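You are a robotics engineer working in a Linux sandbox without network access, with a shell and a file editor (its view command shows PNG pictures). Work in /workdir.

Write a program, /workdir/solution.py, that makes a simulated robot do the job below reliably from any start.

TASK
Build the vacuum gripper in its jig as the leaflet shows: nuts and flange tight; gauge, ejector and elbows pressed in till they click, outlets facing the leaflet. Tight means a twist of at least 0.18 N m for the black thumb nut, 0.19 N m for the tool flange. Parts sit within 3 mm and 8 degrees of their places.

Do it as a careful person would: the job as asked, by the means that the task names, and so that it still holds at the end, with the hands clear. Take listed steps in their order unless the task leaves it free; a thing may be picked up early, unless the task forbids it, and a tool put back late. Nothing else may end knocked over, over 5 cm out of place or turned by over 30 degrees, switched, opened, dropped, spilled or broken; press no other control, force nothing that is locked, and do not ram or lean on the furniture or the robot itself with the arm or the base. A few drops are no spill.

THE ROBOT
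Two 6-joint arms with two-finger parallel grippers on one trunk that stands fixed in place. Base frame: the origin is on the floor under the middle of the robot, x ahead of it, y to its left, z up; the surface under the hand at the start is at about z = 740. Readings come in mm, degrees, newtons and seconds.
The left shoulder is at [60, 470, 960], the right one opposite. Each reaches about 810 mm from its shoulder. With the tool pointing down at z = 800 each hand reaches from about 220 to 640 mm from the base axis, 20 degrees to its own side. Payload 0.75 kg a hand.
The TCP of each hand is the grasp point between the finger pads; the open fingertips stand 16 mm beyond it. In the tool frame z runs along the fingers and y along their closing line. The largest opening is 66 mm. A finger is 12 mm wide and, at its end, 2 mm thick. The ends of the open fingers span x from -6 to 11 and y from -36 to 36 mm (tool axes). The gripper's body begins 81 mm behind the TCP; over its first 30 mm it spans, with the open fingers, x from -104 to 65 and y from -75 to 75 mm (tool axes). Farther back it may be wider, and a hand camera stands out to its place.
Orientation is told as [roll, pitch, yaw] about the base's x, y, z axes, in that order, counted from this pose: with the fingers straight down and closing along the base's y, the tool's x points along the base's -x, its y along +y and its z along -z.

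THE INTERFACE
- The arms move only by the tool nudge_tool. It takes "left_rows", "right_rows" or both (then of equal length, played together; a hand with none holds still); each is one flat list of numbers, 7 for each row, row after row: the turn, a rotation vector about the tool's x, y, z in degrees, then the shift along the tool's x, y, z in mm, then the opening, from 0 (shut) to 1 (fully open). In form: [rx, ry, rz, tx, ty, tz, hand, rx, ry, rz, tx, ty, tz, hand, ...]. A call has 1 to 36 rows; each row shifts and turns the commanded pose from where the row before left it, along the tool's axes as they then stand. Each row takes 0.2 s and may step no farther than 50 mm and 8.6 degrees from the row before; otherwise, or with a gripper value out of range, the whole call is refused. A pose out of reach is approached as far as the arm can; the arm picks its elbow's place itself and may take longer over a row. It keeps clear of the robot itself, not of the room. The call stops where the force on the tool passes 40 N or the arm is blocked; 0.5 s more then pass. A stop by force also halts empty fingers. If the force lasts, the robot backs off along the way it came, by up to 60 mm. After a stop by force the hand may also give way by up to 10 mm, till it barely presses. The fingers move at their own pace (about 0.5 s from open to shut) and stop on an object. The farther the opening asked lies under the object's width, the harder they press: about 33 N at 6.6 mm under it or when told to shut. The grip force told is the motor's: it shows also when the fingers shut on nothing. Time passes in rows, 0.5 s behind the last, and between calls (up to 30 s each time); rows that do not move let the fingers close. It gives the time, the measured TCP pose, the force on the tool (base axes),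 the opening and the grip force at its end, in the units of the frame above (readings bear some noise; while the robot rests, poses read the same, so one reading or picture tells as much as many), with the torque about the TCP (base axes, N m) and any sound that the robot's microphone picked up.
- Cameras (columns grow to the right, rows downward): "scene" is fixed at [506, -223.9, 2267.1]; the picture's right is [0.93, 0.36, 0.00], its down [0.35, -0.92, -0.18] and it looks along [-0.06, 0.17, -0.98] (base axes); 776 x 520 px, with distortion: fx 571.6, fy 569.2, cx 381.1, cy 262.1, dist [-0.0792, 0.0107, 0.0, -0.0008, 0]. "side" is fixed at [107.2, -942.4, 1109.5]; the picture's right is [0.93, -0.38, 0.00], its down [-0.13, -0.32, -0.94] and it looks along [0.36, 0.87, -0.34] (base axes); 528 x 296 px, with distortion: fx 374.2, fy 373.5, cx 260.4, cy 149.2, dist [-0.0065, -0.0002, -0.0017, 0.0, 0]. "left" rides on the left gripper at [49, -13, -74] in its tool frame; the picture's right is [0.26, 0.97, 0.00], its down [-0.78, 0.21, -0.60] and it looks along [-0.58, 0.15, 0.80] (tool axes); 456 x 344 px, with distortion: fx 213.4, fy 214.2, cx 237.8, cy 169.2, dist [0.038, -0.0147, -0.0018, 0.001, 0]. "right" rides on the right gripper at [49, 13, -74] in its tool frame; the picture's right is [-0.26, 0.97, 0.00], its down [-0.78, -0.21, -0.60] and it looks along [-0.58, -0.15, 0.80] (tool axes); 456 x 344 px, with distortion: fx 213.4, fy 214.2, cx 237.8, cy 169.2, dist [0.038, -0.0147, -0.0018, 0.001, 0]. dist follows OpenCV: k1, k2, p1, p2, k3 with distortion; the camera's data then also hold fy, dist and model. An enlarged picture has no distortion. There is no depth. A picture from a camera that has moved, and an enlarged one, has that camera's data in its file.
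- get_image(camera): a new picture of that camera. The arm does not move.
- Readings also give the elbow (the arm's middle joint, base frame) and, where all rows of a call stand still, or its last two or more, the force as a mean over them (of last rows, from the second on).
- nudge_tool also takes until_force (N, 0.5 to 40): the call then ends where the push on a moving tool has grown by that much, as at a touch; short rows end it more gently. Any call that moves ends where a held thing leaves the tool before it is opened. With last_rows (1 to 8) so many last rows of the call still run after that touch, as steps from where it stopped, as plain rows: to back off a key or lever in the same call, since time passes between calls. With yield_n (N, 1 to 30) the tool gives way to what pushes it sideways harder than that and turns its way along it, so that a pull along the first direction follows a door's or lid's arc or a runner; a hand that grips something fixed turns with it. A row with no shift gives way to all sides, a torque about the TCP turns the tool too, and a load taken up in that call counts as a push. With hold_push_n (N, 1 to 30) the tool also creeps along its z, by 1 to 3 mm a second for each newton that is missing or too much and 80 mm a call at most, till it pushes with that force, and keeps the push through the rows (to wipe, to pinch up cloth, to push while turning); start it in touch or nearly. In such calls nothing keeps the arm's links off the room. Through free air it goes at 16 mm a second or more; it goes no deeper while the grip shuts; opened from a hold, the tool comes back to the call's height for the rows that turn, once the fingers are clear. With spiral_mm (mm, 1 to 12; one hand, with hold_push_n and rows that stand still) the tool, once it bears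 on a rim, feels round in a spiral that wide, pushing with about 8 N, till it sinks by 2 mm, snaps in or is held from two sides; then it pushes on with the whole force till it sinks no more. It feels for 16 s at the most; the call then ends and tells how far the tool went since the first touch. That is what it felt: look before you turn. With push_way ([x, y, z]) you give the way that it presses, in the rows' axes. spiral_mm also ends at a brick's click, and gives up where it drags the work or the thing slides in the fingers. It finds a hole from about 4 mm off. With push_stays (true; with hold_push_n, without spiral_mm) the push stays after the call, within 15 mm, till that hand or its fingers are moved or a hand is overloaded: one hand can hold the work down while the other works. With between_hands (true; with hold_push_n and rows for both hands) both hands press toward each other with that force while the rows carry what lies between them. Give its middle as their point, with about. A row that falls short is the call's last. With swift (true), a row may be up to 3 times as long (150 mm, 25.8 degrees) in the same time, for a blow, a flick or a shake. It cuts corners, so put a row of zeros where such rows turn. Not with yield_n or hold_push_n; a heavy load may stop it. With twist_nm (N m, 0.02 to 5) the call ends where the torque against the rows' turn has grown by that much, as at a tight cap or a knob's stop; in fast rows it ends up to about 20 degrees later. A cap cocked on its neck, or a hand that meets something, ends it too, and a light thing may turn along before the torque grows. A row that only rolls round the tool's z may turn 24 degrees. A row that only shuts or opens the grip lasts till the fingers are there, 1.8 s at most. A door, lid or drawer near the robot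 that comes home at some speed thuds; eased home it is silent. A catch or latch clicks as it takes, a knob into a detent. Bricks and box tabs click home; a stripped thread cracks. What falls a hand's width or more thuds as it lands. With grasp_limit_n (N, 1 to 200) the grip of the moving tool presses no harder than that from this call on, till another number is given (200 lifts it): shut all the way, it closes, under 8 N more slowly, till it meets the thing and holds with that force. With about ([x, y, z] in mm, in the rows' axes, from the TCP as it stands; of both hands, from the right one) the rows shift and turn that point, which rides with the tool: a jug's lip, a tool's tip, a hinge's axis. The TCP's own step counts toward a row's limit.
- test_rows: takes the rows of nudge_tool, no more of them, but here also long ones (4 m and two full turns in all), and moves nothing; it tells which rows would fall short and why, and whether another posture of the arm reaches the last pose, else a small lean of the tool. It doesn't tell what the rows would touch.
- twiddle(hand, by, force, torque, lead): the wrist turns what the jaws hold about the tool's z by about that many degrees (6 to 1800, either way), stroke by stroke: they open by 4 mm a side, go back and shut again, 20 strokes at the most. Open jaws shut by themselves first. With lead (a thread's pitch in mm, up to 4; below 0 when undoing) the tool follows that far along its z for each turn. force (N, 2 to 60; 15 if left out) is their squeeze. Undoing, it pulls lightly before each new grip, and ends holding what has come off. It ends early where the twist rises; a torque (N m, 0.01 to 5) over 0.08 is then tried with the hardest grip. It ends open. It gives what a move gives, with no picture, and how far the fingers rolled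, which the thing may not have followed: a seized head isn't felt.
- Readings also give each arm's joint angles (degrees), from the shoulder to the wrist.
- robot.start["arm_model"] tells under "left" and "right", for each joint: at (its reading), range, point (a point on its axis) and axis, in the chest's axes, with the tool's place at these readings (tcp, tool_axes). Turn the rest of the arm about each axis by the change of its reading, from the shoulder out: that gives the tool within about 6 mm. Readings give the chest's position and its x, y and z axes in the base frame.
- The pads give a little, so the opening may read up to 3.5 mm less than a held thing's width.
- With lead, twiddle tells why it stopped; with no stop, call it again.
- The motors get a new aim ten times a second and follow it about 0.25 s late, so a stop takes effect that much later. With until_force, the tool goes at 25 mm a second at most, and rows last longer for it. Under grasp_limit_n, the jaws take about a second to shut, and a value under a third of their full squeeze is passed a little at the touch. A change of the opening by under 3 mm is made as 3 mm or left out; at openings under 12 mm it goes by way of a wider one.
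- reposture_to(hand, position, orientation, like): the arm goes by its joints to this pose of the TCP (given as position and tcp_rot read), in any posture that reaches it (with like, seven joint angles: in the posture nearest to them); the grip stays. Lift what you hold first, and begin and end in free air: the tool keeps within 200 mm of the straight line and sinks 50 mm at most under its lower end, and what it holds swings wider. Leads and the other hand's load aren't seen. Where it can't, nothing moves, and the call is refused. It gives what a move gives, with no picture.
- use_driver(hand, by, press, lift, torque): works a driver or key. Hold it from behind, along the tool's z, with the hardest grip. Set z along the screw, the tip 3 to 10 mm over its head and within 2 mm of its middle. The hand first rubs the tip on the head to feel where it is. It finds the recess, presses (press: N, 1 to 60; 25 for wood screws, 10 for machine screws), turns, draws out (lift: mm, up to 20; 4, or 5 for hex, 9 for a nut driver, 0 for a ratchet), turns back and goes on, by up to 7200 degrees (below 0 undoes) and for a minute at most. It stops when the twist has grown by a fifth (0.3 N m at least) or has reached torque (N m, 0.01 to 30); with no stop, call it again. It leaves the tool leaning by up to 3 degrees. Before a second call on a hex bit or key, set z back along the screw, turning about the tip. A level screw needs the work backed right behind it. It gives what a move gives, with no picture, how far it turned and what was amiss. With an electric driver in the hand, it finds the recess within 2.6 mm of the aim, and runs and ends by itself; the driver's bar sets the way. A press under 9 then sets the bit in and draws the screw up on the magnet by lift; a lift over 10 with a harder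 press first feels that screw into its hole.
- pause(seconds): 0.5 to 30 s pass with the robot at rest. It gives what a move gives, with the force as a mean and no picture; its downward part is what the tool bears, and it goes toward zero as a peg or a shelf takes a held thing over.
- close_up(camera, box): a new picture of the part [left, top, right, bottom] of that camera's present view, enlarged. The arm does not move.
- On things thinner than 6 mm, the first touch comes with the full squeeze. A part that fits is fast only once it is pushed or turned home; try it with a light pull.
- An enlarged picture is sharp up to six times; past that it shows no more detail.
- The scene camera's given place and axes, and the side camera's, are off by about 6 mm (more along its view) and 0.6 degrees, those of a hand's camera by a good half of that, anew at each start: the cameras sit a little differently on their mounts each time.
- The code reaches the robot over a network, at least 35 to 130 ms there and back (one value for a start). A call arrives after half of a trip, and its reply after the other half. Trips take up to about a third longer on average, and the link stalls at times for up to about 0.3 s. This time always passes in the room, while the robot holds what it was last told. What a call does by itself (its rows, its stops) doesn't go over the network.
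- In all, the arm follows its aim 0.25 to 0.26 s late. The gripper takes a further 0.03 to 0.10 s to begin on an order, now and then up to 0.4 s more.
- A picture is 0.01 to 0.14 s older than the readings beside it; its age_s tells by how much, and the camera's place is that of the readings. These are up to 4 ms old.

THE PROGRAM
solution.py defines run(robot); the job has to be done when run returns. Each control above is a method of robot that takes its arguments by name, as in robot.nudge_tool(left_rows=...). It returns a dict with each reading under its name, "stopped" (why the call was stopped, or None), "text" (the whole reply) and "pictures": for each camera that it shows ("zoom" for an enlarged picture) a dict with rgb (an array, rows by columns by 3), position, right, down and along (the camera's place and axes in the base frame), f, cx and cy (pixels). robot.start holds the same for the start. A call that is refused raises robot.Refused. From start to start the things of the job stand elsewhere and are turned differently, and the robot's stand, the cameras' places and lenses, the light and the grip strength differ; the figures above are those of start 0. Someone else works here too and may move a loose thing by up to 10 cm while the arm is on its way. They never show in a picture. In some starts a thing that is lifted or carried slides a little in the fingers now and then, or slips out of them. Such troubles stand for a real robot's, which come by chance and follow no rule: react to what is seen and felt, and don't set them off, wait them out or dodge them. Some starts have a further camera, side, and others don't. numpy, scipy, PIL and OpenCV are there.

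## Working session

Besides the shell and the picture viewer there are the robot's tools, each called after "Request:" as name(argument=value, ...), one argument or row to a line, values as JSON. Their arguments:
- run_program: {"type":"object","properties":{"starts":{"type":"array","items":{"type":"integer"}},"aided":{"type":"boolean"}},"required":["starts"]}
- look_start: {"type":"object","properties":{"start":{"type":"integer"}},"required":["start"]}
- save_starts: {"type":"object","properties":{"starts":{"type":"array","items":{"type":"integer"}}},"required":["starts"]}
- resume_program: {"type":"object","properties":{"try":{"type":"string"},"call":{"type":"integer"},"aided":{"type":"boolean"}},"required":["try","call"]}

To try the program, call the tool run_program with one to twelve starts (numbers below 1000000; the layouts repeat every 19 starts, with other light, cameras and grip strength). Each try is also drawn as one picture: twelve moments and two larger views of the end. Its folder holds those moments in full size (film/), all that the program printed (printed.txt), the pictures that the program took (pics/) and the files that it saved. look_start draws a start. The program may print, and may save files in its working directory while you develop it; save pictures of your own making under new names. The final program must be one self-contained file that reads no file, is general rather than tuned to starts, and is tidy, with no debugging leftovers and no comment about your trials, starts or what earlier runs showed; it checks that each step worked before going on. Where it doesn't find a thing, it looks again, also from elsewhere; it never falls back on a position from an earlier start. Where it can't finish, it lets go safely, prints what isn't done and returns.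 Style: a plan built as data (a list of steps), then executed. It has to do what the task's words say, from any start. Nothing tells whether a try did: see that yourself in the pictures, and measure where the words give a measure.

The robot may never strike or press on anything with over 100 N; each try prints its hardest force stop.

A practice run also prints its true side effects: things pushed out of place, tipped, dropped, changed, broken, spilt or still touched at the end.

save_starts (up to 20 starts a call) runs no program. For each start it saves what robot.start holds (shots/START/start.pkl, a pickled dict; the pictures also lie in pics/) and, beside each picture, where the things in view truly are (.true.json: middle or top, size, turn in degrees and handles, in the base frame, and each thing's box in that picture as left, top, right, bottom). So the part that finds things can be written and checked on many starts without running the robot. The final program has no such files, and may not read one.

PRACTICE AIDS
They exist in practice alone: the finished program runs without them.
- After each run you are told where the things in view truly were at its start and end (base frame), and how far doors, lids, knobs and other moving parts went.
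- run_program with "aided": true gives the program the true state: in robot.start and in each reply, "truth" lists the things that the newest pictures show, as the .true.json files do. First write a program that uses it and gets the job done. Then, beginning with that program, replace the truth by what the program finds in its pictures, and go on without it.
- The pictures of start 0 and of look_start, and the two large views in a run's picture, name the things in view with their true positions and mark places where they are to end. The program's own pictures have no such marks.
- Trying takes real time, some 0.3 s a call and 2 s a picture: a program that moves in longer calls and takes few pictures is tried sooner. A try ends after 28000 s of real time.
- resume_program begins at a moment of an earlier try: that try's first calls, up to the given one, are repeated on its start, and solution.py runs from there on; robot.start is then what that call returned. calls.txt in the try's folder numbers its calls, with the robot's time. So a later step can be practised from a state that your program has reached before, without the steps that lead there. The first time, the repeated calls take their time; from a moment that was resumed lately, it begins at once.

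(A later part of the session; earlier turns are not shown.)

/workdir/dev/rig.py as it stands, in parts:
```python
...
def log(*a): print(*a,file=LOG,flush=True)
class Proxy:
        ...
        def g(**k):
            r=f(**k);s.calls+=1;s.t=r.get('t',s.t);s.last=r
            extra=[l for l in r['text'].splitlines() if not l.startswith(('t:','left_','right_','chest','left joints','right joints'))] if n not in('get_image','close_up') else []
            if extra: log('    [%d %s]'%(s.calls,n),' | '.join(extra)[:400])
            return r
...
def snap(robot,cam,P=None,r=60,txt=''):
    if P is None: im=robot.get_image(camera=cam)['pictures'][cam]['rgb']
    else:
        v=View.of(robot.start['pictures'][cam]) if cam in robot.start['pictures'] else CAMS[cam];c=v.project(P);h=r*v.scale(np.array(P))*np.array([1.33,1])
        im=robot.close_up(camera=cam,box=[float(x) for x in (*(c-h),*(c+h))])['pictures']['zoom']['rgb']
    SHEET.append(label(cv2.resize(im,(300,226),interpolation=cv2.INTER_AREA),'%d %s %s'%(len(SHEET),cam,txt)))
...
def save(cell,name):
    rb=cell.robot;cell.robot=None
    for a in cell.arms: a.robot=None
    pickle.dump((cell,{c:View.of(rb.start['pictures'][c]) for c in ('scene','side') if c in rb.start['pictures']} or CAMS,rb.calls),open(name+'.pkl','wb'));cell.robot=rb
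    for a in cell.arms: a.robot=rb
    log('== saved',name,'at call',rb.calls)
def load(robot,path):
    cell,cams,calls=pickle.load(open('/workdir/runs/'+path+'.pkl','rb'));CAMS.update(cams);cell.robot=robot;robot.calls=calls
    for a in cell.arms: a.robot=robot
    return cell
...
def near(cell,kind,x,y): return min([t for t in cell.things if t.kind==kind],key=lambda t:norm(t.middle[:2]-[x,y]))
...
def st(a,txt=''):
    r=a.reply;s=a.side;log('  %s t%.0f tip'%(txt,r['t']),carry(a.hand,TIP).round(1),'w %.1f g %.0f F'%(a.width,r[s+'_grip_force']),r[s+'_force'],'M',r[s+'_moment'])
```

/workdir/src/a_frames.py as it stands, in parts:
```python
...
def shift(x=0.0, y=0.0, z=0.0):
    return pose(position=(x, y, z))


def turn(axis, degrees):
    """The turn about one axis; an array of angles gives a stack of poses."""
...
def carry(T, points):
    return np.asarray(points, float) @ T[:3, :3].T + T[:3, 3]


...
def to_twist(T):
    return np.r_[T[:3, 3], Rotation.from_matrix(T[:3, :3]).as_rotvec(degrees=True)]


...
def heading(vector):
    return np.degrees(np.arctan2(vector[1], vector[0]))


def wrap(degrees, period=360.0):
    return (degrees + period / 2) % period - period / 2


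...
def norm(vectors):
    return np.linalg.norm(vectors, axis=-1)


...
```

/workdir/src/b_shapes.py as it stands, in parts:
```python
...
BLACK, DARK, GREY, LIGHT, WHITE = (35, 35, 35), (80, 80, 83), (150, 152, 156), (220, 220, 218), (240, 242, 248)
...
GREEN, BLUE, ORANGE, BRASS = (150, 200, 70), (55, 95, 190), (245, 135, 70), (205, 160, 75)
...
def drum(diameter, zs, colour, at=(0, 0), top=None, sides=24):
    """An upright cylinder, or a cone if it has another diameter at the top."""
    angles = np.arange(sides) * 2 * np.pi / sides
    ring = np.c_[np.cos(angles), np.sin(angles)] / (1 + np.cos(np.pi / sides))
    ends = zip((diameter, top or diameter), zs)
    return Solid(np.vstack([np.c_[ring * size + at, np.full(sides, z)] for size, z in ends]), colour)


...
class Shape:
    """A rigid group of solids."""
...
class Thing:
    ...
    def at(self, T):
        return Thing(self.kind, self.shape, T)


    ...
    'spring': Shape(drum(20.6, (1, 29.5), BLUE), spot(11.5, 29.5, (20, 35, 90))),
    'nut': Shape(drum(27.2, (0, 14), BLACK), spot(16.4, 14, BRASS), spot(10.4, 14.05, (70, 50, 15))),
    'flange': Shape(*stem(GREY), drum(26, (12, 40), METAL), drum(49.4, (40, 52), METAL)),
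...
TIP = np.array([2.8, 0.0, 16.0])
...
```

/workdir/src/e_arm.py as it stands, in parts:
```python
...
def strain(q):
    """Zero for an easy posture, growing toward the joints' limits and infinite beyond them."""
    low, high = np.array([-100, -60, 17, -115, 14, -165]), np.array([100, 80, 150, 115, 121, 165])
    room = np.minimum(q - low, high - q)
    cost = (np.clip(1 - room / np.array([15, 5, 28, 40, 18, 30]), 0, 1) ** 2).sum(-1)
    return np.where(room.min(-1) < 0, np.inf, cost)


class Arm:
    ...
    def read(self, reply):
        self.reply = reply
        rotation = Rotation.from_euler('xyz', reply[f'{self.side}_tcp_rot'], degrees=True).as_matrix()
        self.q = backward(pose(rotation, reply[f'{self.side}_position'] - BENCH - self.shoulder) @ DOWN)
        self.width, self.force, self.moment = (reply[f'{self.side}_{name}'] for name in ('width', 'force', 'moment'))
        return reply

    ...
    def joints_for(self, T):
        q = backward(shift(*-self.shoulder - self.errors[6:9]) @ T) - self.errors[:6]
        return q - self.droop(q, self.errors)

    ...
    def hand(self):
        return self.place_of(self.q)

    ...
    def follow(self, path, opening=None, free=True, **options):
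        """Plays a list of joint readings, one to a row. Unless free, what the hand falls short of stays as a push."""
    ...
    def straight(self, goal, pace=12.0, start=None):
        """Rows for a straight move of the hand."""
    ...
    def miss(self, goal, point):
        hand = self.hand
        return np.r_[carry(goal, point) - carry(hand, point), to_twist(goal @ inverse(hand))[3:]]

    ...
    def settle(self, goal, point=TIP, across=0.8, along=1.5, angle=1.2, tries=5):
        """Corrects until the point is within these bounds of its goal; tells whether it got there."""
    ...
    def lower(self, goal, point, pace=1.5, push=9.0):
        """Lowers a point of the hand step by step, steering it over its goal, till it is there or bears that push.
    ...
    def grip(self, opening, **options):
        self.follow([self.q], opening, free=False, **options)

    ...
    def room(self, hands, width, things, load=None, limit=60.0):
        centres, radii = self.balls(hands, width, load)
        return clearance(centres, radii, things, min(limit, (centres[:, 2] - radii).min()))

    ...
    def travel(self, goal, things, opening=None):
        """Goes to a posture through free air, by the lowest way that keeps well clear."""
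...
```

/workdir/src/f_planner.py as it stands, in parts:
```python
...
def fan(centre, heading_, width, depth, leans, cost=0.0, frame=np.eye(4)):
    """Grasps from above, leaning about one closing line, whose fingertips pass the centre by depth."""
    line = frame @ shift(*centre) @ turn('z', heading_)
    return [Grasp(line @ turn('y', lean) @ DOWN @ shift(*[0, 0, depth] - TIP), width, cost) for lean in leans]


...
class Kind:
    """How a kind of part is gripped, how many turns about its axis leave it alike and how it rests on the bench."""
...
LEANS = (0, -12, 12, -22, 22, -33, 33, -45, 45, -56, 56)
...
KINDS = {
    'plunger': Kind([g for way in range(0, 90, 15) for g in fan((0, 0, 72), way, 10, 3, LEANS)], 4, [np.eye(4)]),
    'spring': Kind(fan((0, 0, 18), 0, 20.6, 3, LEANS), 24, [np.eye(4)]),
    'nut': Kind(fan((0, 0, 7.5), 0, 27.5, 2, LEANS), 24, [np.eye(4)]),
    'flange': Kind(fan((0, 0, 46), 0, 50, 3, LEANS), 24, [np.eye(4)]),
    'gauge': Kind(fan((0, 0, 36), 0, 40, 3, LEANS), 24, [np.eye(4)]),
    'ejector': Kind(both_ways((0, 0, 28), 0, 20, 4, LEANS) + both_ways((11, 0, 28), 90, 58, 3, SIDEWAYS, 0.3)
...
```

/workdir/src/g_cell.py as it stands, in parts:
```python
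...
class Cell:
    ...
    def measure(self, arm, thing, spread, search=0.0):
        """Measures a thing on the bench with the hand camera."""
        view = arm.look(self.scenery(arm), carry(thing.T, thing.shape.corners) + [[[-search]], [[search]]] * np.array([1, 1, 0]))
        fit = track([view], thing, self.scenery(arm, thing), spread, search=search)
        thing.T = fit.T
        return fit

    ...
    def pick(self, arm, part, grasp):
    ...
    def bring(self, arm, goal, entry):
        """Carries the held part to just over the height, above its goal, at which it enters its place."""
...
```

View /workdir/runs/019_start0/sheet0.png

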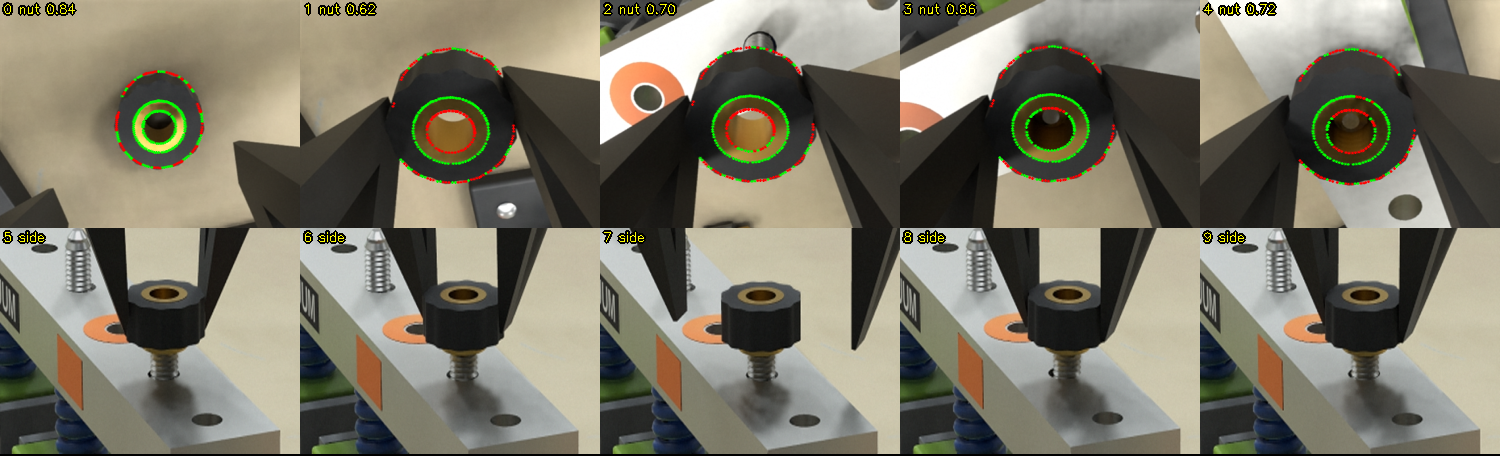

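```bash
cd /workdir; cat > solution.py <<'E'
import sys; sys.path.insert(0,'/workdir/dev')
from rig import *
@guarded
def run(robot):
    cell=load(robot,'019_start0/n0');a=cell.arms[1];a.read(robot.start);goal=cell.bar.T@shift(0,-135,20);L=a.load
    h=lambda:(a.hand@L.T)[2,3]-goal[2,3]
    a.read(robot.nudge_tool(right_rows=[0,0,20,0,0,0,0]*6,hold_push_n=5));st(a,'h %.1f'%h())
    for k in range(5):
        r=a.read(robot.twiddle(hand='right',by=720,lead=1.5,torque=.25));st(a,'twiddle h %.1f'%h());log(a.q);snap(robot,'side',goal[:3,3],30)
        log({k:v for k,v in r.items() if not k.startswith(('left','right','chest','text','pictures'))})
E
```

```text
(no output)
```

Request:
resume_program(
  try="019_start0",
  call=417,
)

```text
start 0: the program ran to its end; ended at 718 s after 11 calls; force stops 0; side effects: stem nut is still touched; picture: runs/020_start0/film.png
truly, at the start (base frame, mm): suction plunger middle [691.0, 283.0, 788.0], turned -151.0 degrees; blue spring middle [530.0, 293.0, 756.0], turned -170.0 degrees; suction plunger middle [437.0, 322.0, 788.0], turned 93.0 degrees; blue spring middle [430.0, 544.0, 756.0], turned 105.0 degrees; suction plunger middle [317.0, 191.0, 788.0], turned 164.0 degrees; blue spring middle [313.0, 358.0, 756.0], turned 104.0 degrees; suction plunger middle [258.0, 477.0, 788.0], turned -143.0 degrees; blue spring middle [539.0, 496.0, 756.0], turned -169.0 degrees; vacuum bar middle [542.0, 51.0, 750.0], turned -87.0 degrees; black thumb nut middle [603.0, -385.0, 747.0], turned -18.0 degrees; black thumb nut middle [546.0, -385.0, 747.0], turned -170.0 degrees; black thumb nut middle [238.0, -98.0, 747.0], turned -14.0 degrees; black thumb nut middle [329.0, -146.0, 747.0], turned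 163.0 degrees; tool flange middle [323.0, 95.0, 766.0], turned 61.0 degrees; vacuum gauge middle [261.0, -397.0, 763.0], turned 18.0 degrees; vacuum ejector middle [485.0, -184.0, 750.0], turned -41.0 degrees
truly, at the end (base frame, mm): suction plunger middle [419.0, 4.0, 797.0], turned 90.0 degrees; suction plunger middle [420.0, 185.0, 797.0], turned 90.0 degrees; blue spring middle [419.0, 95.0, 792.0], turned 66.0 degrees; suction plunger middle [419.0, 94.0, 797.0], turned 180.0 degrees; blue spring middle [419.0, 4.0, 792.0], turned -173.0 degrees; suction plunger middle [418.0, -87.0, 797.0], turned 0.0 degrees; blue spring middle [419.0, -87.0, 793.0], turned -94.0 degrees; vacuum bar middle [419.0, 48.0, 819.0], turned -91.0 degrees; black thumb nut middle [603.0, -385.0, 747.0], turned -18.0 degrees; black thumb nut middle [546.0, -385.0, 747.0], turned -170.0 degrees; black thumb nut middle [238.0, -98.0, 747.0], turned -14.0 degrees; black thumb nut middle [417.0, -89.0, 843.0], turned -120.0 degrees; tool flange middle [323.0, 95.0, 766.0], turned 61.0 degrees; vacuum gauge middle [261.0, -397.0, 763.0], turned 18.0 degrees; vacuum ejector middle [485.0, -184.0, 750.0], turned -41.0 degrees; hose elbow middle [268.0, 6.0, 748.0], turned -15.0 degrees
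```

```bash
cd /workdir; cat runs/020*/out.txt
```

```text
  h 7.7 t502 tip [421.3 -80.3 101. ] w 26.1 g 34 F [0.7, 0.8, 5.9] M [-0.19, 0.07, 0.09]
    [419 twiddle] fingers rolled: 163.0 | strokes: 5 | stopped: the arm has no room for the strokes
  twiddle h 6.3 t538 tip [424.  -79.5  99.7] w 27.3 g 12 F [-3.9, -1.8, -0.5] M [0.01, -0.27, 0.09]
[ 46.38  51.17  57.73   0.63  69.94 175.27]
{'stopped': 'the arm has no room for the strokes', 't': 538.0, 'fingers rolled': 163.0, 'strokes': 5}
    [421 twiddle] fingers rolled: 18.0 | strokes: 3 | stopped: the arm has no room for the strokes
  twiddle h 6.7 t565 tip [419.1 -77.9 100.1] w 26.7 g 13 F [0.0, -1.8, -0.7] M [-0.01, -0.08, 0.13]
[ 46.65  51.08  57.82   0.53  69.92 105.79]
{'stopped': 'the arm has no room for the strokes', 't': 564.8, 'fingers rolled': 18.0, 'strokes': 3}
    [423 twiddle] fingers rolled: 43.0 | strokes: 4 | stopped: the arm has no room for the strokes
  twiddle h 5.7 t590 tip [422.2 -76.5  99.2] w 27.0 g 12 F [-1.2, -0.4, -0.3] M [0.01, -0.18, -0.04]
[ 46.61  51.11  57.98   0.98  69.38 175.27]
{'stopped': 'the arm has no room for the strokes', 't': 590.2, 'fingers rolled': 43.0, 'strokes': 4}
    [425 twiddle] fingers rolled: 3.0 | strokes: 3
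  twiddle h -0.4 t656 tip [429.1 -68.8  93.1] w 66.0 g 0 F [-0.3, -0.5, 1.2] M [0.01, 0.05, 0.11]
[ 46.19  52.92  55.92   2.24  68.61 175.17]
{'stopped': None, 't': 655.9, 'fingers rolled': 3.0, 'strokes': 3}
    [427 twiddle] fingers rolled: 1.0 | strokes: 1 | stopped: the grip shut on nothing
  twiddle h -3.2 t718 tip [432.7 -60.8  90.4] w 0.0 g 0 F [-0.6, 1.7, -1.0] M [0.07, -0.12, 0.03]
[ 46.3   54.45  53.66   2.75  68.77 172.71]
{'stopped': 'the grip shut on nothing', 't': 717.8, 'fingers rolled': 1.0, 'strokes': 1}
```

View /workdir/runs/020_start0/sheet0.png

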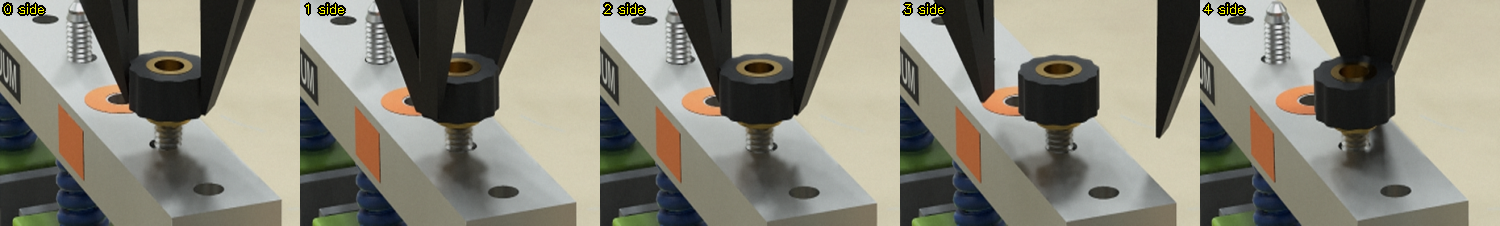

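```bash
cd /workdir; cat > solution.py <<'E'
import sys; sys.path.insert(0,'/workdir/dev')
from rig import *
@guarded
def run(robot):
    cell=load(robot,'019_start0/n0');a=cell.arms[1];a.read(robot.start);goal=cell.bar.T@shift(0,-135,20);L=a.load
    h=lambda:(a.hand@L.T)[2,3]-goal[2,3]
    H0=a.hand;pt=np.array([0,0,14.]);axis=goal[:3,3]
    for k in range(9):
        q=a.q[5];r=a.read(robot.nudge_tool(right_rows=[0,0,15,0,0,0,0]*18,hold_push_n=4,twist_nm=.2));st(a,'stroke %d by %.0f h %.1f'%(k,a.q[5]-q,h()));log('    off',carry(a.hand,pt)-axis)
        snap(robot,'side',goal[:3,3],30)
        a.opening=38;a.grip(38);z=a.hand[2,3]
        n=int((a.q[5]+125)/22)+1;r=a.read(robot.nudge_tool(right_rows=[0,0,-(a.q[5]+125)/n,0,0,0,38/66]*n))
        G=H0.copy();G[:3,3]+=np.r_[(axis-carry(H0,pt))[:2],z-H0[2,3]];a.settle(G,pt);a.grip(0);st(a,'   regrip')
E
```

```text
(no output)
```

Request:
resume_program(
  try="019_start0",
  call=417,
)

```text
start 0: the program ran to its end; ended at 635 s after 82 calls; force stops 0; side effects: none; picture: runs/021_start0/film.png
truly, at the start (base frame, mm): suction plunger middle [691.0, 283.0, 788.0], turned -151.0 degrees; blue spring middle [530.0, 293.0, 756.0], turned -170.0 degrees; suction plunger middle [437.0, 322.0, 788.0], turned 93.0 degrees; blue spring middle [430.0, 544.0, 756.0], turned 105.0 degrees; suction plunger middle [317.0, 191.0, 788.0], turned 164.0 degrees; blue spring middle [313.0, 358.0, 756.0], turned 104.0 degrees; suction plunger middle [258.0, 477.0, 788.0], turned -143.0 degrees; blue spring middle [539.0, 496.0, 756.0], turned -169.0 degrees; vacuum bar middle [542.0, 51.0, 750.0], turned -87.0 degrees; black thumb nut middle [603.0, -385.0, 747.0], turned -18.0 degrees; black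 thumb nut middle [546.0, -385.0, 747.0], turned -170.0 degrees; black thumb nut middle [238.0, -98.0, 747.0], turned -14.0 degrees; black thumb nut middle [329.0, -146.0, 747.0], turned 163.0 degrees; tool flange middle [323.0, 95.0, 766.0], turned 61.0 degrees; vacuum gauge middle [261.0, -397.0, 763.0], turned 18.0 degrees; vacuum ejector middle [485.0, -184.0, 750.0], turned -41.0 degrees
truly, at the end (base frame, mm): suction plunger middle [486.0, 9.0, 766.0], turned 94.0 degrees; blue spring middle [489.0, 189.0, 765.0], turned 148.0 degrees; suction plunger middle [489.0, 189.0, 766.0], turned 95.0 degrees; blue spring middle [490.0, 99.0, 765.0], turned 102.0 degrees; suction plunger middle [490.0, 99.0, 766.0], turned 13.0 degrees; blue spring middle [489.0, 9.0, 765.0], turned -33.0 degrees; suction plunger middle [507.0, -78.0, 763.0], turned -124.0 degrees; blue spring middle [503.0, -78.0, 762.0], turned -90.0 degrees; vacuum bar middle [523.0, 57.0, 761.0], turned -87.0 degrees; black thumb nut middle [603.0, -385.0, 747.0], turned -18.0 degrees; black thumb nut middle [546.0, -385.0, 747.0], turned -170.0 degrees; black thumb nut middle [238.0, -98.0, 747.0], turned -14.0 degrees; black thumb nut middle [546.0, -78.0, 758.0], turned -81.0 degrees; tool flange middle [323.0, 95.0, 766.0], turned 61.0 degrees; vacuum gauge middle [261.0, -397.0, 763.0], turned 18.0 degrees; vacuum ejector middle [485.0, -184.0, 750.0], turned -41.0 degrees
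```

```bash
cd /workdir; cat runs/021*/out.txt
```

```text
  stroke 0 by 269 h 6.8 t504 tip [423.1 -76.7 100.3] w 26.1 g 33 F [-0.1, -0.3, 5.6] M [-0.28, 0.05, 0.15]
    off [ 0.85 -0.56 13.3 ]
     regrip t511 tip [425.1 -79.7 102.1] w 26.1 g 33 F [3.5, 4.3, 0.3] M [-0.19, 0.2, -0.04]
  stroke 1 by 269 h 6.6 t518 tip [427.6 -72.7 100.2] w 26.4 g 33 F [-2.4, -3.6, 5.9] M [-0.14, 0.21, 0.1]
    off [ 5.39  3.36 13.09]
     regrip t527 tip [425.1 -79.1  98.9] w 26.1 g 33 F [2.0, 2.3, 0.3] M [-0.04, 0.17, 0.07]
  stroke 2 by 269 h 3.9 t531 tip [425.2 -74.6  97.4] w 26.1 g 33 F [-1.7, -2.5, 5.3] M [-0.16, 0.17, 0.12]
    off [ 2.98  1.53 10.4 ]
     regrip t541 tip [424.  -80.2  96. ] w 26.1 g 33 F [8.1, 8.0, -0.2] M [0.05, -0.05, 0.04]
  stroke 3 by 269 h 0.2 t547 tip [424.1 -74.4  93.7] w 26.1 g 33 F [-5.1, -6.7, 4.6] M [0.04, -0.08, 0.11]
    off [1.79 1.78 6.66]
     regrip t556 tip [425.6 -78.8  95. ] w 26.1 g 33 F [2.6, 4.0, 3.4] M [-0.34, 0.28, 0.08]
  stroke 4 by 270 h -0.1 t560 tip [425.7 -73.5  93.4] w 26.1 g 33 F [-1.1, -0.8, 6.1] M [-0.16, 0.11, 0.16]
    off [3.47 2.6  6.32]
     regrip t570 tip [424.4 -80.5  92.5] w 26.1 g 32 F [3.4, 3.2, -1.3] M [0.11, 0.01, 0.08]
  stroke 5 by 269 h -3.0 t574 tip [426.4 -74.   90.6] w 26.1 g 33 F [0.3, 1.5, 8.0] M [-0.27, 0.19, 0.13]
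    off [4.14 2.08 3.5 ]
     regrip t584 tip [424.1 -78.7  90.3] w 26.1 g 33 F [-2.6, -3.8, 1.1] M [-0.13, 0.02, 0.05]
  stroke 6 by 269 h -4.3 t589 tip [425.  -74.3  89.1] w 26.1 g 33 F [-0.9, -1.8, 7.0] M [-0.24, 0.01, 0.17]
    off [2.81 1.85 2.12]
    [473 nudge_tool] heard: thud
     regrip t599 tip [425.3 -77.9  91. ] w 0.0 g 26 F [9.2, 9.5, -2.1] M [-0.03, 0.02, 0.04]
  stroke 7 by 270 h -45.3 t603 tip [428.5 -70.4  48.2] w 0.0 g 25 F [-1.1, -1.5, 2.5] M [0.03, -0.09, 0.09]
    off [  6.24   5.72 -38.85]
     regrip t613 tip [425.2 -80.   48.4] w 0.0 g 26 F [5.4, 6.3, -3.6] M [0.04, -0.07, -0.03]
  stroke 8 by 269 h -85.1 t617 tip [428.2 -72.3   8.4] w 0.0 g 26 F [-6.1, -7.7, 6.5] M [-0.08, 0.1, 0.09]
    off [  5.92   3.78 -78.68]
    [493 nudge_tool] stops so far: 1 | stopped in row 5 (right hand): the arm was blocked (hand on something outside); the commanded pose is now the measured one
    [494 nudge_tool] right hand out of reach, approached as far as the arm can: row 15 (row 15: joint 6 at its end (1 is at the shoulder); short by 1.0 mm and 5.0 degrees) | stops so far: 2 | stopped in row 16 (right hand): the arm was blocked (hand on something outside); the commanded pose is now the measured one
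    [495 nudge_tool] right hand out of reach, approached as far as the arm can: row 3 (row 3: joint 6 at its end (1 is at the shoulder); short by 1.0 mm and 4.0 degrees) | stops so far: 3 | stopped in row 4 (right hand): the arm was blocked (hand on something outside); the commanded pose is now the measured one
    [496 nudge_tool] right hand out of reach, approached as far as the arm can: row 3 (row 3: joint 6 at its end (1 is at the shoulder); short by 2.0 mm and 5.0 degrees) | stops so far: 4 | stopped in row 4 (right hand): the arm was blocked (hand on something outside); the commanded pose is now the measured one
    [497 nudge_tool] right hand out of reach, approached as far as the arm can: row 3 (row 3: joint 6 at its end (1 is at the shoulder); short by 2.0 mm and 6.0 degrees) | stops so far: 5 | stopped in row 4 (right hand): the arm was blocked (hand on something outside); the commanded pose is now the measured one
    [498 nudge_tool] right hand out of reach, approached as far as the arm can: row 3 (row 3: joint 6 at its end (1 is at the shoulder); short by 1.0 mm and 6.0 degrees) | stops so far: 6 | stopped in row 4 (right hand): the arm was blocked (hand on something outside); the commanded pose is now the measured one
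    [499 nudge_tool] stops so far: 6
     regrip t635 tip [421.3 -76.5  10.1] w 0.0 g 26 F [-1.6, -1.8, -0.4] M [0.09, -0.03, 0.07]
```

View /workdir/runs/021_start0/sheet0.png

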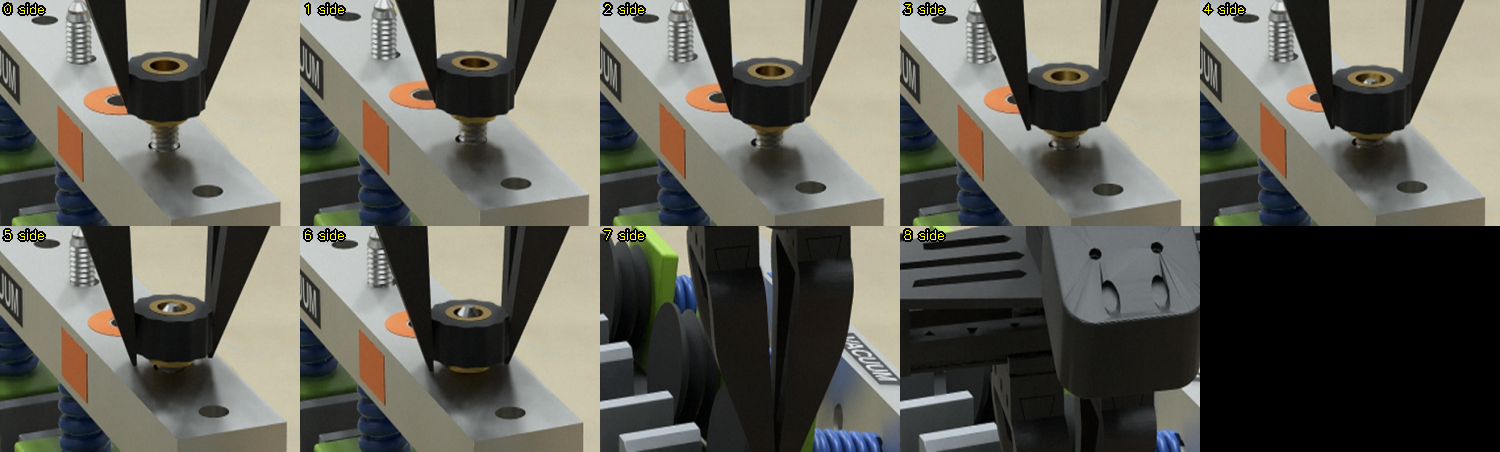

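```bash
cd /workdir
cat > solution.py <<'E'
import sys; sys.path.insert(0,'/workdir/dev')
from rig import *
@guarded
def run(robot):
    cell=load(robot,'019_start0/n0');a=cell.arms[1];a.read(robot.start);goal=cell.bar.T@shift(0,-135,20);L=a.load
    H0=a.hand;pt=np.array([0,0,16.]);axis=goal[:3,3];h=8.3
    def roll(by,n,**k):
        q=a.q[5];r=a.read(robot.nudge_tool(right_rows=[0,0,by/n,0,0,by/n/240,0]*n,**k));return a.q[5]-q
    a.follow(a.straight(shift(z=1.5)@a.hand),free=False);st(a,'relax')
    tight=0
    for k in range(12):
        if not tight:
            by=roll(280,20,twist_nm=.12);h-=by/240;st(a,'stroke %d by %.0f h %.1f'%(k,by,h));log('    off',carry(a.hand,pt)-axis)
            tight=by<260
        if tight:
            for j in range(16):
                if a.q[5]>150: break
                by=roll(8,2);st(a,'  small %.1f'%by)
            tight+=1
        if k>5: snap(robot,'side',goal[:3,3],30)
        if tight>2: break
        a.opening=40;a.grip(40)
        n=int((a.q[5]+125)/22)+1;r=a.read(robot.nudge_tool(right_rows=[0,0,-(a.q[5]+125)/n,0,0,0,40/66]*n))
        G=shift(*axis+[0,0,max(h,0)+6.5]-carry(H0,pt))@H0;a.settle(G,pt);a.grip(0);log('    regrip off',carry(a.hand,pt)-axis)
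    a.grip(40);a.follow(a.straight(shift(z=30)@a.hand));snap(robot,'side',goal[:3,3],30);save(cell,'n1')
E
```

```text
(no output)
```

Request:
resume_program(
  try="019_start0",
  call=417,
)

```text
start 0: the program ran to its end; ended at 645 s after 90 calls; force stops 0; side effects: none; picture: runs/022_start0/film.png
truly, at the start (base frame, mm): suction plunger middle [691.0, 283.0, 788.0], turned -151.0 degrees; blue spring middle [530.0, 293.0, 756.0], turned -170.0 degrees; suction plunger middle [437.0, 322.0, 788.0], turned 93.0 degrees; blue spring middle [430.0, 544.0, 756.0], turned 105.0 degrees; suction plunger middle [317.0, 191.0, 788.0], turned 164.0 degrees; blue spring middle [313.0, 358.0, 756.0], turned 104.0 degrees; suction plunger middle [258.0, 477.0, 788.0], turned -143.0 degrees; blue spring middle [539.0, 496.0, 756.0], turned -169.0 degrees; vacuum bar middle [542.0, 51.0, 750.0], turned -87.0 degrees; black thumb nut middle [603.0, -385.0, 747.0], turned -18.0 degrees; black thumb nut middle [546.0, -385.0, 747.0], turned -170.0 degrees; black thumb nut middle [238.0, -98.0, 747.0], turned -14.0 degrees; black thumb nut middle [329.0, -146.0, 747.0], turned 163.0 degrees; tool flange middle [323.0, 95.0, 766.0], turned 61.0 degrees; vacuum gauge middle [261.0, -397.0, 763.0], turned 18.0 degrees; vacuum ejector middle [485.0, -184.0, 750.0], turned -41.0 degrees
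truly, at the end (base frame, mm): suction plunger middle [420.0, 5.0, 796.0], turned 90.0 degrees; blue spring middle [420.0, 186.0, 792.0], turned 23.0 degrees; suction plunger middle [421.0, 185.0, 796.0], turned 89.0 degrees; blue spring middle [421.0, 96.0, 792.0], turned 66.0 degrees; suction plunger middle [420.0, 95.0, 796.0], turned 180.0 degrees; blue spring middle [420.0, 4.0, 792.0], turned -174.0 degrees; suction plunger middle [421.0, -86.0, 797.0], turned -2.0 degrees; blue spring middle [420.0, -85.0, 792.0], turned -98.0 degrees; vacuum bar middle [421.0, 49.0, 818.0], turned -90.0 degrees; black thumb nut middle [603.0, -385.0, 747.0], turned -18.0 degrees; black thumb nut middle [546.0, -385.0, 747.0], turned -170.0 degrees; black thumb nut middle [238.0, -98.0, 747.0], turned -14.0 degrees; black thumb nut middle [421.0, -86.0, 835.0], turned -61.0 degrees; tool flange middle [323.0, 95.0, 766.0], turned 61.0 degrees; vacuum gauge middle [261.0, -397.0, 763.0], turned 18.0 degrees; vacuum ejector middle [485.0, -184.0, 750.0], turned -41.0 degrees
```

```bash
cd /workdir; cat runs/022*/out.txt
```

```text
  relax t500 tip [424.  -79.1 101.8] w 26.4 g 33 F [5.0, 5.7, -0.8] M [-0.11, 0.18, 0.09]
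  stroke 0 by 279 h 7.1 t506 tip [423.2 -77.9 101.7] w 26.1 g 33 F [-2.5, -1.2, -3.1] M [-0.15, 0.2, 0.18]
    off [ 0.53 -1.62 12.69]
    regrip off [-0.66 -0.07 12.72]
  stroke 1 by 279 h 6.0 t518 tip [421.8 -77.4 101. ] w 26.7 g 33 F [6.6, 5.5, 0.1] M [-0.21, 0.08, 0.11]
    off [-0.89 -1.11 12.02]
    regrip off [ 0.22 -0.72 12.6 ]
  stroke 2 by 279 h 4.8 t534 tip [421.8 -76.2 100.9] w 26.4 g 33 F [-3.3, -2.1, -0.1] M [-0.12, 0.01, 0.1]
    off [-0.88  0.1  11.9 ]
    regrip off [ 0.53  0.8  12.41]
  stroke 3 by 279 h 3.6 t551 tip [424.  -76.1 102. ] w 26.1 g 34 F [-3.4, -3.7, -0.1] M [-0.16, 0.16, 0.11]
    off [ 1.33  0.17 13.01]
    regrip off [-1.01  0.2  11.49]
  stroke 4 by 279 h 2.5 t569 tip [423.  -76.3  99.9] w 26.4 g 32 F [-2.0, -1.8, 0.4] M [-0.06, 0.14, 0.1]
    off [ 0.37  0.03 10.88]
    regrip off [-0.09  0.49  7.21]
  stroke 5 by 280 h 1.3 t579 tip [422.6 -76.6  95.1] w 26.7 g 33 F [-1.7, -1.9, 4.0] M [-0.16, -0.07, 0.13]
    off [-0.06 -0.27  6.1 ]
    regrip off [-0.93 -0.12  7.01]
  stroke 6 by 279 h 0.2 t596 tip [420.7 -77.1  95.1] w 26.1 g 33 F [6.4, 6.4, -0.4] M [-0.13, 0.13, 0.13]
    off [-1.91 -0.8   6.1 ]
    regrip off [0.51 0.06 7.19]
    [473 nudge_tool] stopped in row 18 (right hand): the torque grew by the amount asked; the commanded pose is now the measured one
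  stroke 7 by 232 h -0.8 t612 tip [420.1 -74.9  95.8] w 26.1 g 33 F [1.9, 2.0, -0.2] M [-0.03, 0.07, -0.35]
    off [-0.34  1.57  6.78]
    small 5.6 t613 tip [420.  -74.5  95.7] w 26.1 g 33 F [1.0, -0.4, 0.8] M [-0.13, 0.12, 0.46]
    small 8.0 t614 tip [419.6 -73.   95.7] w 26.1 g 33 F [1.9, 1.3, 0.2] M [-0.13, 0.22, 0.47]
    small 8.1 t614 tip [420.2 -71.3  95.9] w 25.5 g 33 F [3.4, 3.7, 0.1] M [-0.12, 0.03, 0.31]
    small 8.0 t616 tip [420.9 -69.5  95.9] w 24.9 g 34 F [3.6, 3.7, -0.1] M [-0.09, 0.08, 0.42]
    small 7.5 t616 tip [420.7 -68.5  96.5] w 24.6 g 32 F [-0.4, 0.7, -0.1] M [0.08, -0.29, 0.62]
    small 8.8 t618 tip [421.  -68.2  97.1] w 23.7 g 33 F [-0.7, 0.4, -0.2] M [0.1, -0.29, 0.15]
    regrip off [0.91 0.45 7.17]
    small 7.2 t627 tip [423.8 -79.6  96.1] w 26.1 g 33 F [-4.8, -5.7, -0.4] M [-0.12, 0.09, 0.43]
    small 8.2 t628 tip [424.6 -80.4  96.3] w 26.4 g 33 F [-6.1, -7.5, 0.8] M [0.09, -0.17, 0.49]
    small 8.5 t629 tip [425.7 -82.3  96.3] w 25.8 g 33 F [-3.8, -4.4, -0.8] M [-0.06, 0.14, 0.24]
    small 7.5 t630 tip [427.  -84.3  96.3] w 25.2 g 34 F [-7.4, -10.2, 0.4] M [0.07, -0.11, 0.39]
    small 8.8 t631 tip [432.2 -91.1  95.7] w 15.6 g 34 F [-3.2, -8.0, 1.3] M [-0.01, -0.2, -0.01]
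    small 8.2 t632 tip [433.3 -93.2  96.2] w 12.3 g 34 F [2.2, -2.9, 4.8] M [-0.01, 0.02, 0.07]
    [494 nudge_tool] stopped in row 2 (right hand): the held thing left the tool; the commanded pose is now the measured one
    small 7.9 t634 tip [434.8 -91.7  97.2] w 0.0 g 26 F [3.2, 2.1, 0.2] M [-0.06, 0.08, 0.03]
    small 7.6 t635 tip [433.4 -92.9  97.1] w 0.0 g 26 F [-5.4, -5.7, -0.7] M [0.01, -0.12, 0.12]
    small 7.7 t636 tip [433.  -93.2  97.1] w 0.0 g 26 F [-1.4, -0.8, 0.1] M [-0.08, -0.01, 0.11]
    small 8.3 t636 tip [432.7 -93.2  97.1] w 0.0 g 26 F [-1.8, -2.1, 0.0] M [-0.07, 0.05, 0.07]
    small 7.9 t638 tip [432.5 -93.   97.1] w 0.0 g 26 F [0.7, 0.8, 0.7] M [-0.13, 0.04, 0.08]
    small 7.9 t638 tip [432.2 -92.6  97.1] w 0.0 g 26 F [-0.9, -1.0, -0.1] M [0.04, -0.04, 0.11]
    small 7.8 t640 tip [431.7 -92.5  97.1] w 0.0 g 26 F [-2.2, -2.2, -0.4] M [0.03, -0.03, 0.15]
    small 8.0 t640 tip [431.3 -92.1  97.1] w 0.0 g 26 F [-1.6, -3.7, 0.5] M [0.02, 0.02, 0.08]
    small 8.0 t641 tip [430.9 -91.7  97.2] w 0.0 g 26 F [-2.9, -1.7, -0.7] M [0.07, -0.04, 0.08]
    small 8.1 t642 tip [430.5 -91.7  97.2] w 0.0 g 26 F [-2.3, -2.6, -0.8] M [0.03, -0.02, 0.09]
== saved n1 at call 507
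```

View /workdir/runs/022_start0/sheet0.png

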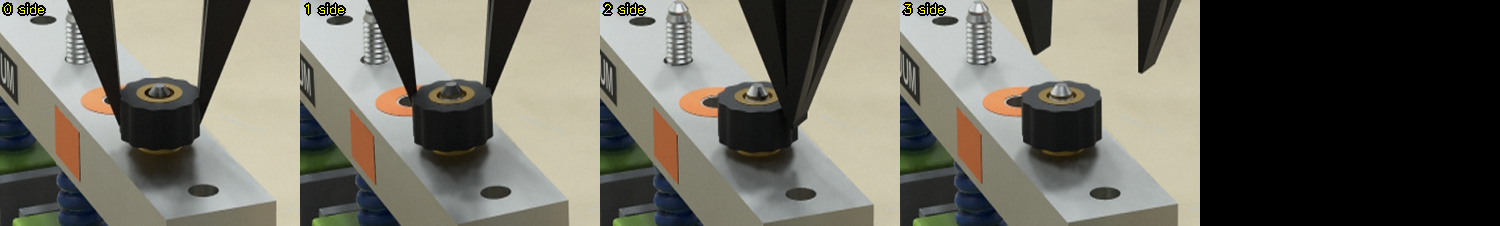

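```bash
cd /workdir
python3 - <<'E'
s=open('/workdir/src/b_shapes.py').read()
s=s.replace("Shape(drum(27.2, (0, 14), BLACK),","Shape(drum(16.4, (0, 2), BRASS), drum(27.2, (2, 14), BLACK),")
open('/workdir/src/b_shapes.py','w').write(s)
s=open('/workdir/src/f_planner.py').read()
s=s.replace("""    'nut': Kind(fan((0, 0, 7.5), 0, 27.5, 2, LEANS), 24, [np.eye(4)]),
    'flange': Kind(fan((0, 0, 46), 0, 50, 3, LEANS), 24, [np.eye(4)]),
""","""    'nut': Kind(fan((2, 0, 8.5), 0, 27.5, 2, LEANS[:1]) + fan((0, 0, 9), 0, 27.5, 2, LEANS[1:]), 24, [np.eye(4)]),
    'flange': Kind(fan((2, 0, 45), 0, 50, 3, LEANS[:1]) + fan((0, 0, 46), 0, 50, 3, LEANS[1:]), 24, [np.eye(4)]),
""").replace("fan((2, 0,","fan((-2, 0,")
open('/workdir/src/f_planner.py','w').write(s)
E
cat >> src/g_cell.py <<'E'

    def stroke_range(self, arm, grasp, seat):
        """The yaws, from first to last, of the longest clockwise stroke that the arm can give a part at this seat."""
        yaws = np.arange(-360, 361, 5.0)
        hands = shift(*seat[:3, 3]) @ turn('z', yaws) @ grasp.hand
        postures = arm.joints_for(shift(z=12) @ hands)
        good = (strain(postures) < 1.0) & (strain(arm.joints_for(hands)) < 1.0)
        things = [thing for thing in self.things if thing.kind == 'leaflet' or norm(thing.T[:2, 3] - seat[:2, 3]) > 10]
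        for k in np.flatnonzero(good):
            good[k] = arm.room(hands[k:k + 1], grasp.opening, things, limit=5.0) > 1.5
        best, first = (0, 0), 0
        for k in range(len(yaws)):
            if not good[k] or (k and abs(postures[k] - postures[k - 1]).max() > 25):
                first = k + 1
            best = max(best, (k - first, first))
        return yaws[best[1] + best[0]], yaws[best[1]]

    def screw(self, arm, grasp, seat, height, yaws):
        """Screws the held part, which is that high over its seat, home and tight, stroke by stroke."""
        centre = carry(inverse(grasp.hand), [0, 0, carry(grasp.hand, TIP)[2]])
        hand_at = lambda yaw, rise: shift(*seat[:3, 3] + rise * UP) @ turn('z', yaw) @ grasp.hand
        yaw_now = lambda near: near + wrap(heading((arm.hand @ inverse(grasp.hand))[:, 0]) - near)
        upright = grasp.hand[2, 2] < -0.999
        twist = lambda: -np.dot(arm.moment, arm.hand[:3, 2]) / -grasp.hand[2, 2]

        def swing(start, end, rises, **options):
            steps = np.linspace(0, 1, int(abs(end - start) / (7.5 if upright else 5.0)) + 2)
            if upright:
                return arm.follow([arm.q + [0, 0, 0, 0, 0, (start - end) * s] for s in steps[1:]], free=False, **options)
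            path = arm.joints_for(np.array([hand_at(start + (end - start) * s, rises(s)) for s in steps[1:]]))
            return arm.follow(list(path), **options)

        first, last = yaws
        total = 0.0
        while total < 3300:
            yaw = start = yaw_now(first)
            while yaw > last + 6:
                rise = max(height - (total + start - yaw) * PITCH / 360, 0)
                stopped = swing(yaw, last, lambda s: rise, twist_nm=0.12)['stopped']
                yaw = yaw_now(yaw if stopped is None else (yaw + last) / 2) if stopped else yaw_now(last)
                LOG_('stroke', round(total + start - yaw), 'twist %.2f' % twist(), arm.miss(hand_at(yaw, rise), centre))
                for _ in range(8 if stopped else 0):
                    swing(yaw, yaw - 3, lambda s: rise)
                    yaw = yaw_now(yaw)
                    LOG_('   small %.1f twist %.2f' % (yaw, twist()), arm.miss(hand_at(yaw, rise), centre))
                    if twist() > 0.4:
                        return total + start - yaw
            total += start - yaw
            rise = max(height - total * PITCH / 360, 0)
            arm.grip(grasp.opening)
            swing(yaw, first, lambda s: rise + 6 * min(4 * s, 1))
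            if not upright:
                arm.lower(hand_at(first, rise + 0.5), centre, 3.0)
            arm.settle(hand_at(first, rise), centre, across=1.0, along=1.7, angle=2.0)
            arm.grip(0)
            LOG_('   regrip w %.1f' % arm.width, arm.miss(hand_at(first, rise), centre))
        return total


PITCH = 1.5
LOG_ = print
E
cat > solution.py <<'E'
import sys; sys.path.insert(0,'/workdir/dev')
from rig import *
dv.LOG_=log
@guarded
def run(robot):
    cell=load(robot,'022_start0/n1');B=cell.bar.T;a=cell.arms[1]
    cell.things.append(a.load.at(B@shift(0,-135,20)));a.load=None
    def fasten(p,seat,a,g,entry,h0):
        p.T=shift(*p.T[:3,3])@turn('z',-30*a.sign);cell.pick(a,p,g);log('  in hand',to_twist(g.hand@a.load.T))
        yaws=cell.stroke_range(a,g,seat);log('yaws',yaws);goal=shift(*seat[:3,3])@turn('z',yaws[0])
        H,pt=cell.bring(a,goal,entry);left=a.lower(H,pt,2.);st(a,'lowered %.1f'%left);snap(robot,'side',seat[:3,3],30)
        a.load=None;tot=cell.screw(a,g,seat,left+.5,yaws);log('total',tot);a.grip(g.opening);a.follow(a.straight(a.hand@shift(z=-55)))
        p.T=seat;cell.things.append(p);cell.measure(a,p,(2,2,4,1,1,5),4);snap(robot,'side',seat[:3,3],30)
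    G=KINDS['nut'].grasps
    fasten(near(cell,'nut',238,-98),B@shift(0,-45,20),cell.arms[1],G[4] if G[4].hand[0,2]>0 else G[3],17,9)
    fasten(near(cell,'flange',238,-98),B@shift(0,0,8),cell.arms[0],KINDS['flange'].grasps[0],12,9)
    save(cell,'f1')
E
```

```text
(no output)
```

Request:
resume_program(
  try="022_start0",
  call=507,
)

```text
start 0: the program ran to its end; ended at 680 s after 33 calls; force stops 0; side effects: none; picture: runs/023_start0/film.png
truly, at the start (base frame, mm): suction plunger middle [691.0, 283.0, 788.0], turned -151.0 degrees; blue spring middle [530.0, 293.0, 756.0], turned -170.0 degrees; suction plunger middle [437.0, 322.0, 788.0], turned 93.0 degrees; blue spring middle [430.0, 544.0, 756.0], turned 105.0 degrees; suction plunger middle [317.0, 191.0, 788.0], turned 164.0 degrees; blue spring middle [313.0, 358.0, 756.0], turned 104.0 degrees; suction plunger middle [258.0, 477.0, 788.0], turned -143.0 degrees; blue spring middle [539.0, 496.0, 756.0], turned -169.0 degrees; vacuum bar middle [542.0, 51.0, 750.0], turned -87.0 degrees; black thumb nut middle [603.0, -385.0, 747.0], turned -18.0 degrees; black thumb nut middle [546.0, -385.0, 747.0], turned -170.0 degrees; black thumb nut middle [238.0, -98.0, 747.0], turned -14.0 degrees; black thumb nut middle [329.0, -146.0, 747.0], turned 163.0 degrees; tool flange middle [323.0, 95.0, 766.0], turned 61.0 degrees; vacuum gauge middle [261.0, -397.0, 763.0], turned 18.0 degrees; vacuum ejector middle [485.0, -184.0, 750.0], turned -41.0 degrees
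truly, at the end (base frame, mm): suction plunger middle [420.0, 5.0, 796.0], turned 90.0 degrees; blue spring middle [420.0, 186.0, 792.0], turned 23.0 degrees; suction plunger middle [421.0, 185.0, 796.0], turned 89.0 degrees; blue spring middle [421.0, 96.0, 792.0], turned 66.0 degrees; suction plunger middle [420.0, 95.0, 796.0], turned 180.0 degrees; blue spring middle [420.0, 4.0, 792.0], turned -174.0 degrees; suction plunger middle [421.0, -86.0, 797.0], turned -2.0 degrees; blue spring middle [420.0, -85.0, 792.0], turned -98.0 degrees; vacuum bar middle [421.0, 49.0, 818.0], turned -90.0 degrees; black thumb nut middle [603.0, -385.0, 747.0], turned -18.0 degrees; black thumb nut middle [546.0, -385.0, 747.0], turned -170.0 degrees; black thumb nut middle [238.0, -98.0, 747.0], turned -14.0 degrees; black thumb nut middle [421.0, -86.0, 835.0], turned -61.0 degrees; tool flange middle [323.0, 95.0, 766.0], turned 61.0 degrees; vacuum gauge middle [261.0, -397.0, 763.0], turned 18.0 degrees; vacuum ejector middle [485.0, -184.0, 750.0], turned -41.0 degrees
EXC
```

```bash
cd /workdir; cat runs/023*/out.txt
```

```text
    [508 nudge_tool] right hand out of reach, approached as far as the arm can: row 12 (row 12: the arm would meet the robot's body; short by 4.0 mm and 0.0 degrees)
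  #0 track nut share 0.73 n 317 moved [ 1.2  1.7  0.6  0.  -0.2 -4.6]
    [510 nudge_tool] right hand out of reach, approached as far as the arm can: row 2 (row 2: the arm would meet the robot's body; short by 11.0 mm and 1.0 degrees)
    [511 nudge_tool] right hand out of reach, approached as far as the arm can: row 1 (row 1: the arm would meet the robot's body; short by 10.0 mm and 1.0 degrees)
    [512 nudge_tool] right hand out of reach, approached as far as the arm can: row 1 (row 1: the arm would meet the robot's body; short by 9.0 mm and 1.0 degrees)
    [513 nudge_tool] right hand out of reach, approached as far as the arm can: row 1 (row 1: the arm would meet the robot's body; short by 10.0 mm and 1.0 degrees)
    [514 nudge_tool] right hand out of reach, approached as far as the arm can: row 1 (row 1: the arm would meet the robot's body; short by 9.0 mm and 1.0 degrees)
    [515 nudge_tool] right hand out of reach, approached as far as the arm can: row 1 (row 1: the arm would meet the robot's body; short by 10.0 mm and 1.0 degrees)
    [516 nudge_tool] right hand out of reach, approached as far as the arm can: row 1 (row 1: the arm would meet the robot's body; short by 6.0 mm and 0.0 degrees)
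    [530 nudge_tool] right hand out of reach, approached as far as the arm can: row 1 (row 1: the arm would meet the robot's body; short by 9.0 mm and 0.0 degrees)
    [531 nudge_tool] right hand out of reach, approached as far as the arm can: row 1 (row 1: the arm would meet the robot's body; short by 9.0 mm and 0.0 degrees)
    [532 nudge_tool] right hand out of reach, approached as far as the arm can: row 1 (row 1: the arm would meet the robot's body; short by 9.0 mm and 0.0 degrees)
    [533 nudge_tool] right hand out of reach, approached as far as the arm can: row 1 (row 1: the arm would meet the robot's body; short by 9.0 mm and 0.0 degrees)
    [534 nudge_tool] right hand out of reach, approached as far as the arm can: row 1 (row 1: the arm would meet the robot's body; short by 9.0 mm and 0.0 degrees)
  #1 track nut share 0.02 n 332 moved [-0.6 -0.7 -0.  -0.9  0.7 -0.1]
  in hand [ -1.25  -0.35 -31.87  -0.39   0.42   0.25]
yaws (np.float64(135.0), np.float64(-30.0))
  #2 track nut share 0.22 n 323 moved [ 1.4 -1.1 -0.2  0.6 -0.3 -3.9]
Traceback (most recent call last):
  File "/workdir/dev/rig.py", line 44, in run
    try: f(Proxy(robot))
         ~^^^^^^^^^^^^^^
  File "solution.py", line 15, in run
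    fasten(near(cell,'nut',238,-98),B@shift(0,-45,20),cell.arms[1],G[4] if G[4].hand[0,2]>0 else G[3],17,9)
    ~~~~~~^^^^^^^^^^^^^^^^^^^^^^^^^^^^^^^^^^^^^^^^^^^^^^^^^^^^^^^^^^^^^^^^^^^^^^^^^^^^^^^^^^^^^^^^^^^^^^^^^
  File "solution.py", line 11, in fasten
    H,pt=cell.bring(a,goal,entry);left=a.lower(H,pt,2.);st(a,'lowered %.1f'%left);snap(robot,'side',seat[:3,3],30)
         ~~~~~~~~~~^^^^^^^^^^^^^^
  File "/workdir/src/g_cell.py", line 97, in bring
    arm.follow(arm.straight(shift(z=entry + 12) @ hand))
               ~~~~~~~~~~~~^^^^^^^^^^^^^^^^^^^^^^^^^^^^
  File "/workdir/src/e_arm.py", line 124, in straight
    raise Trouble('out of reach')
dv.Trouble: out of reach
```

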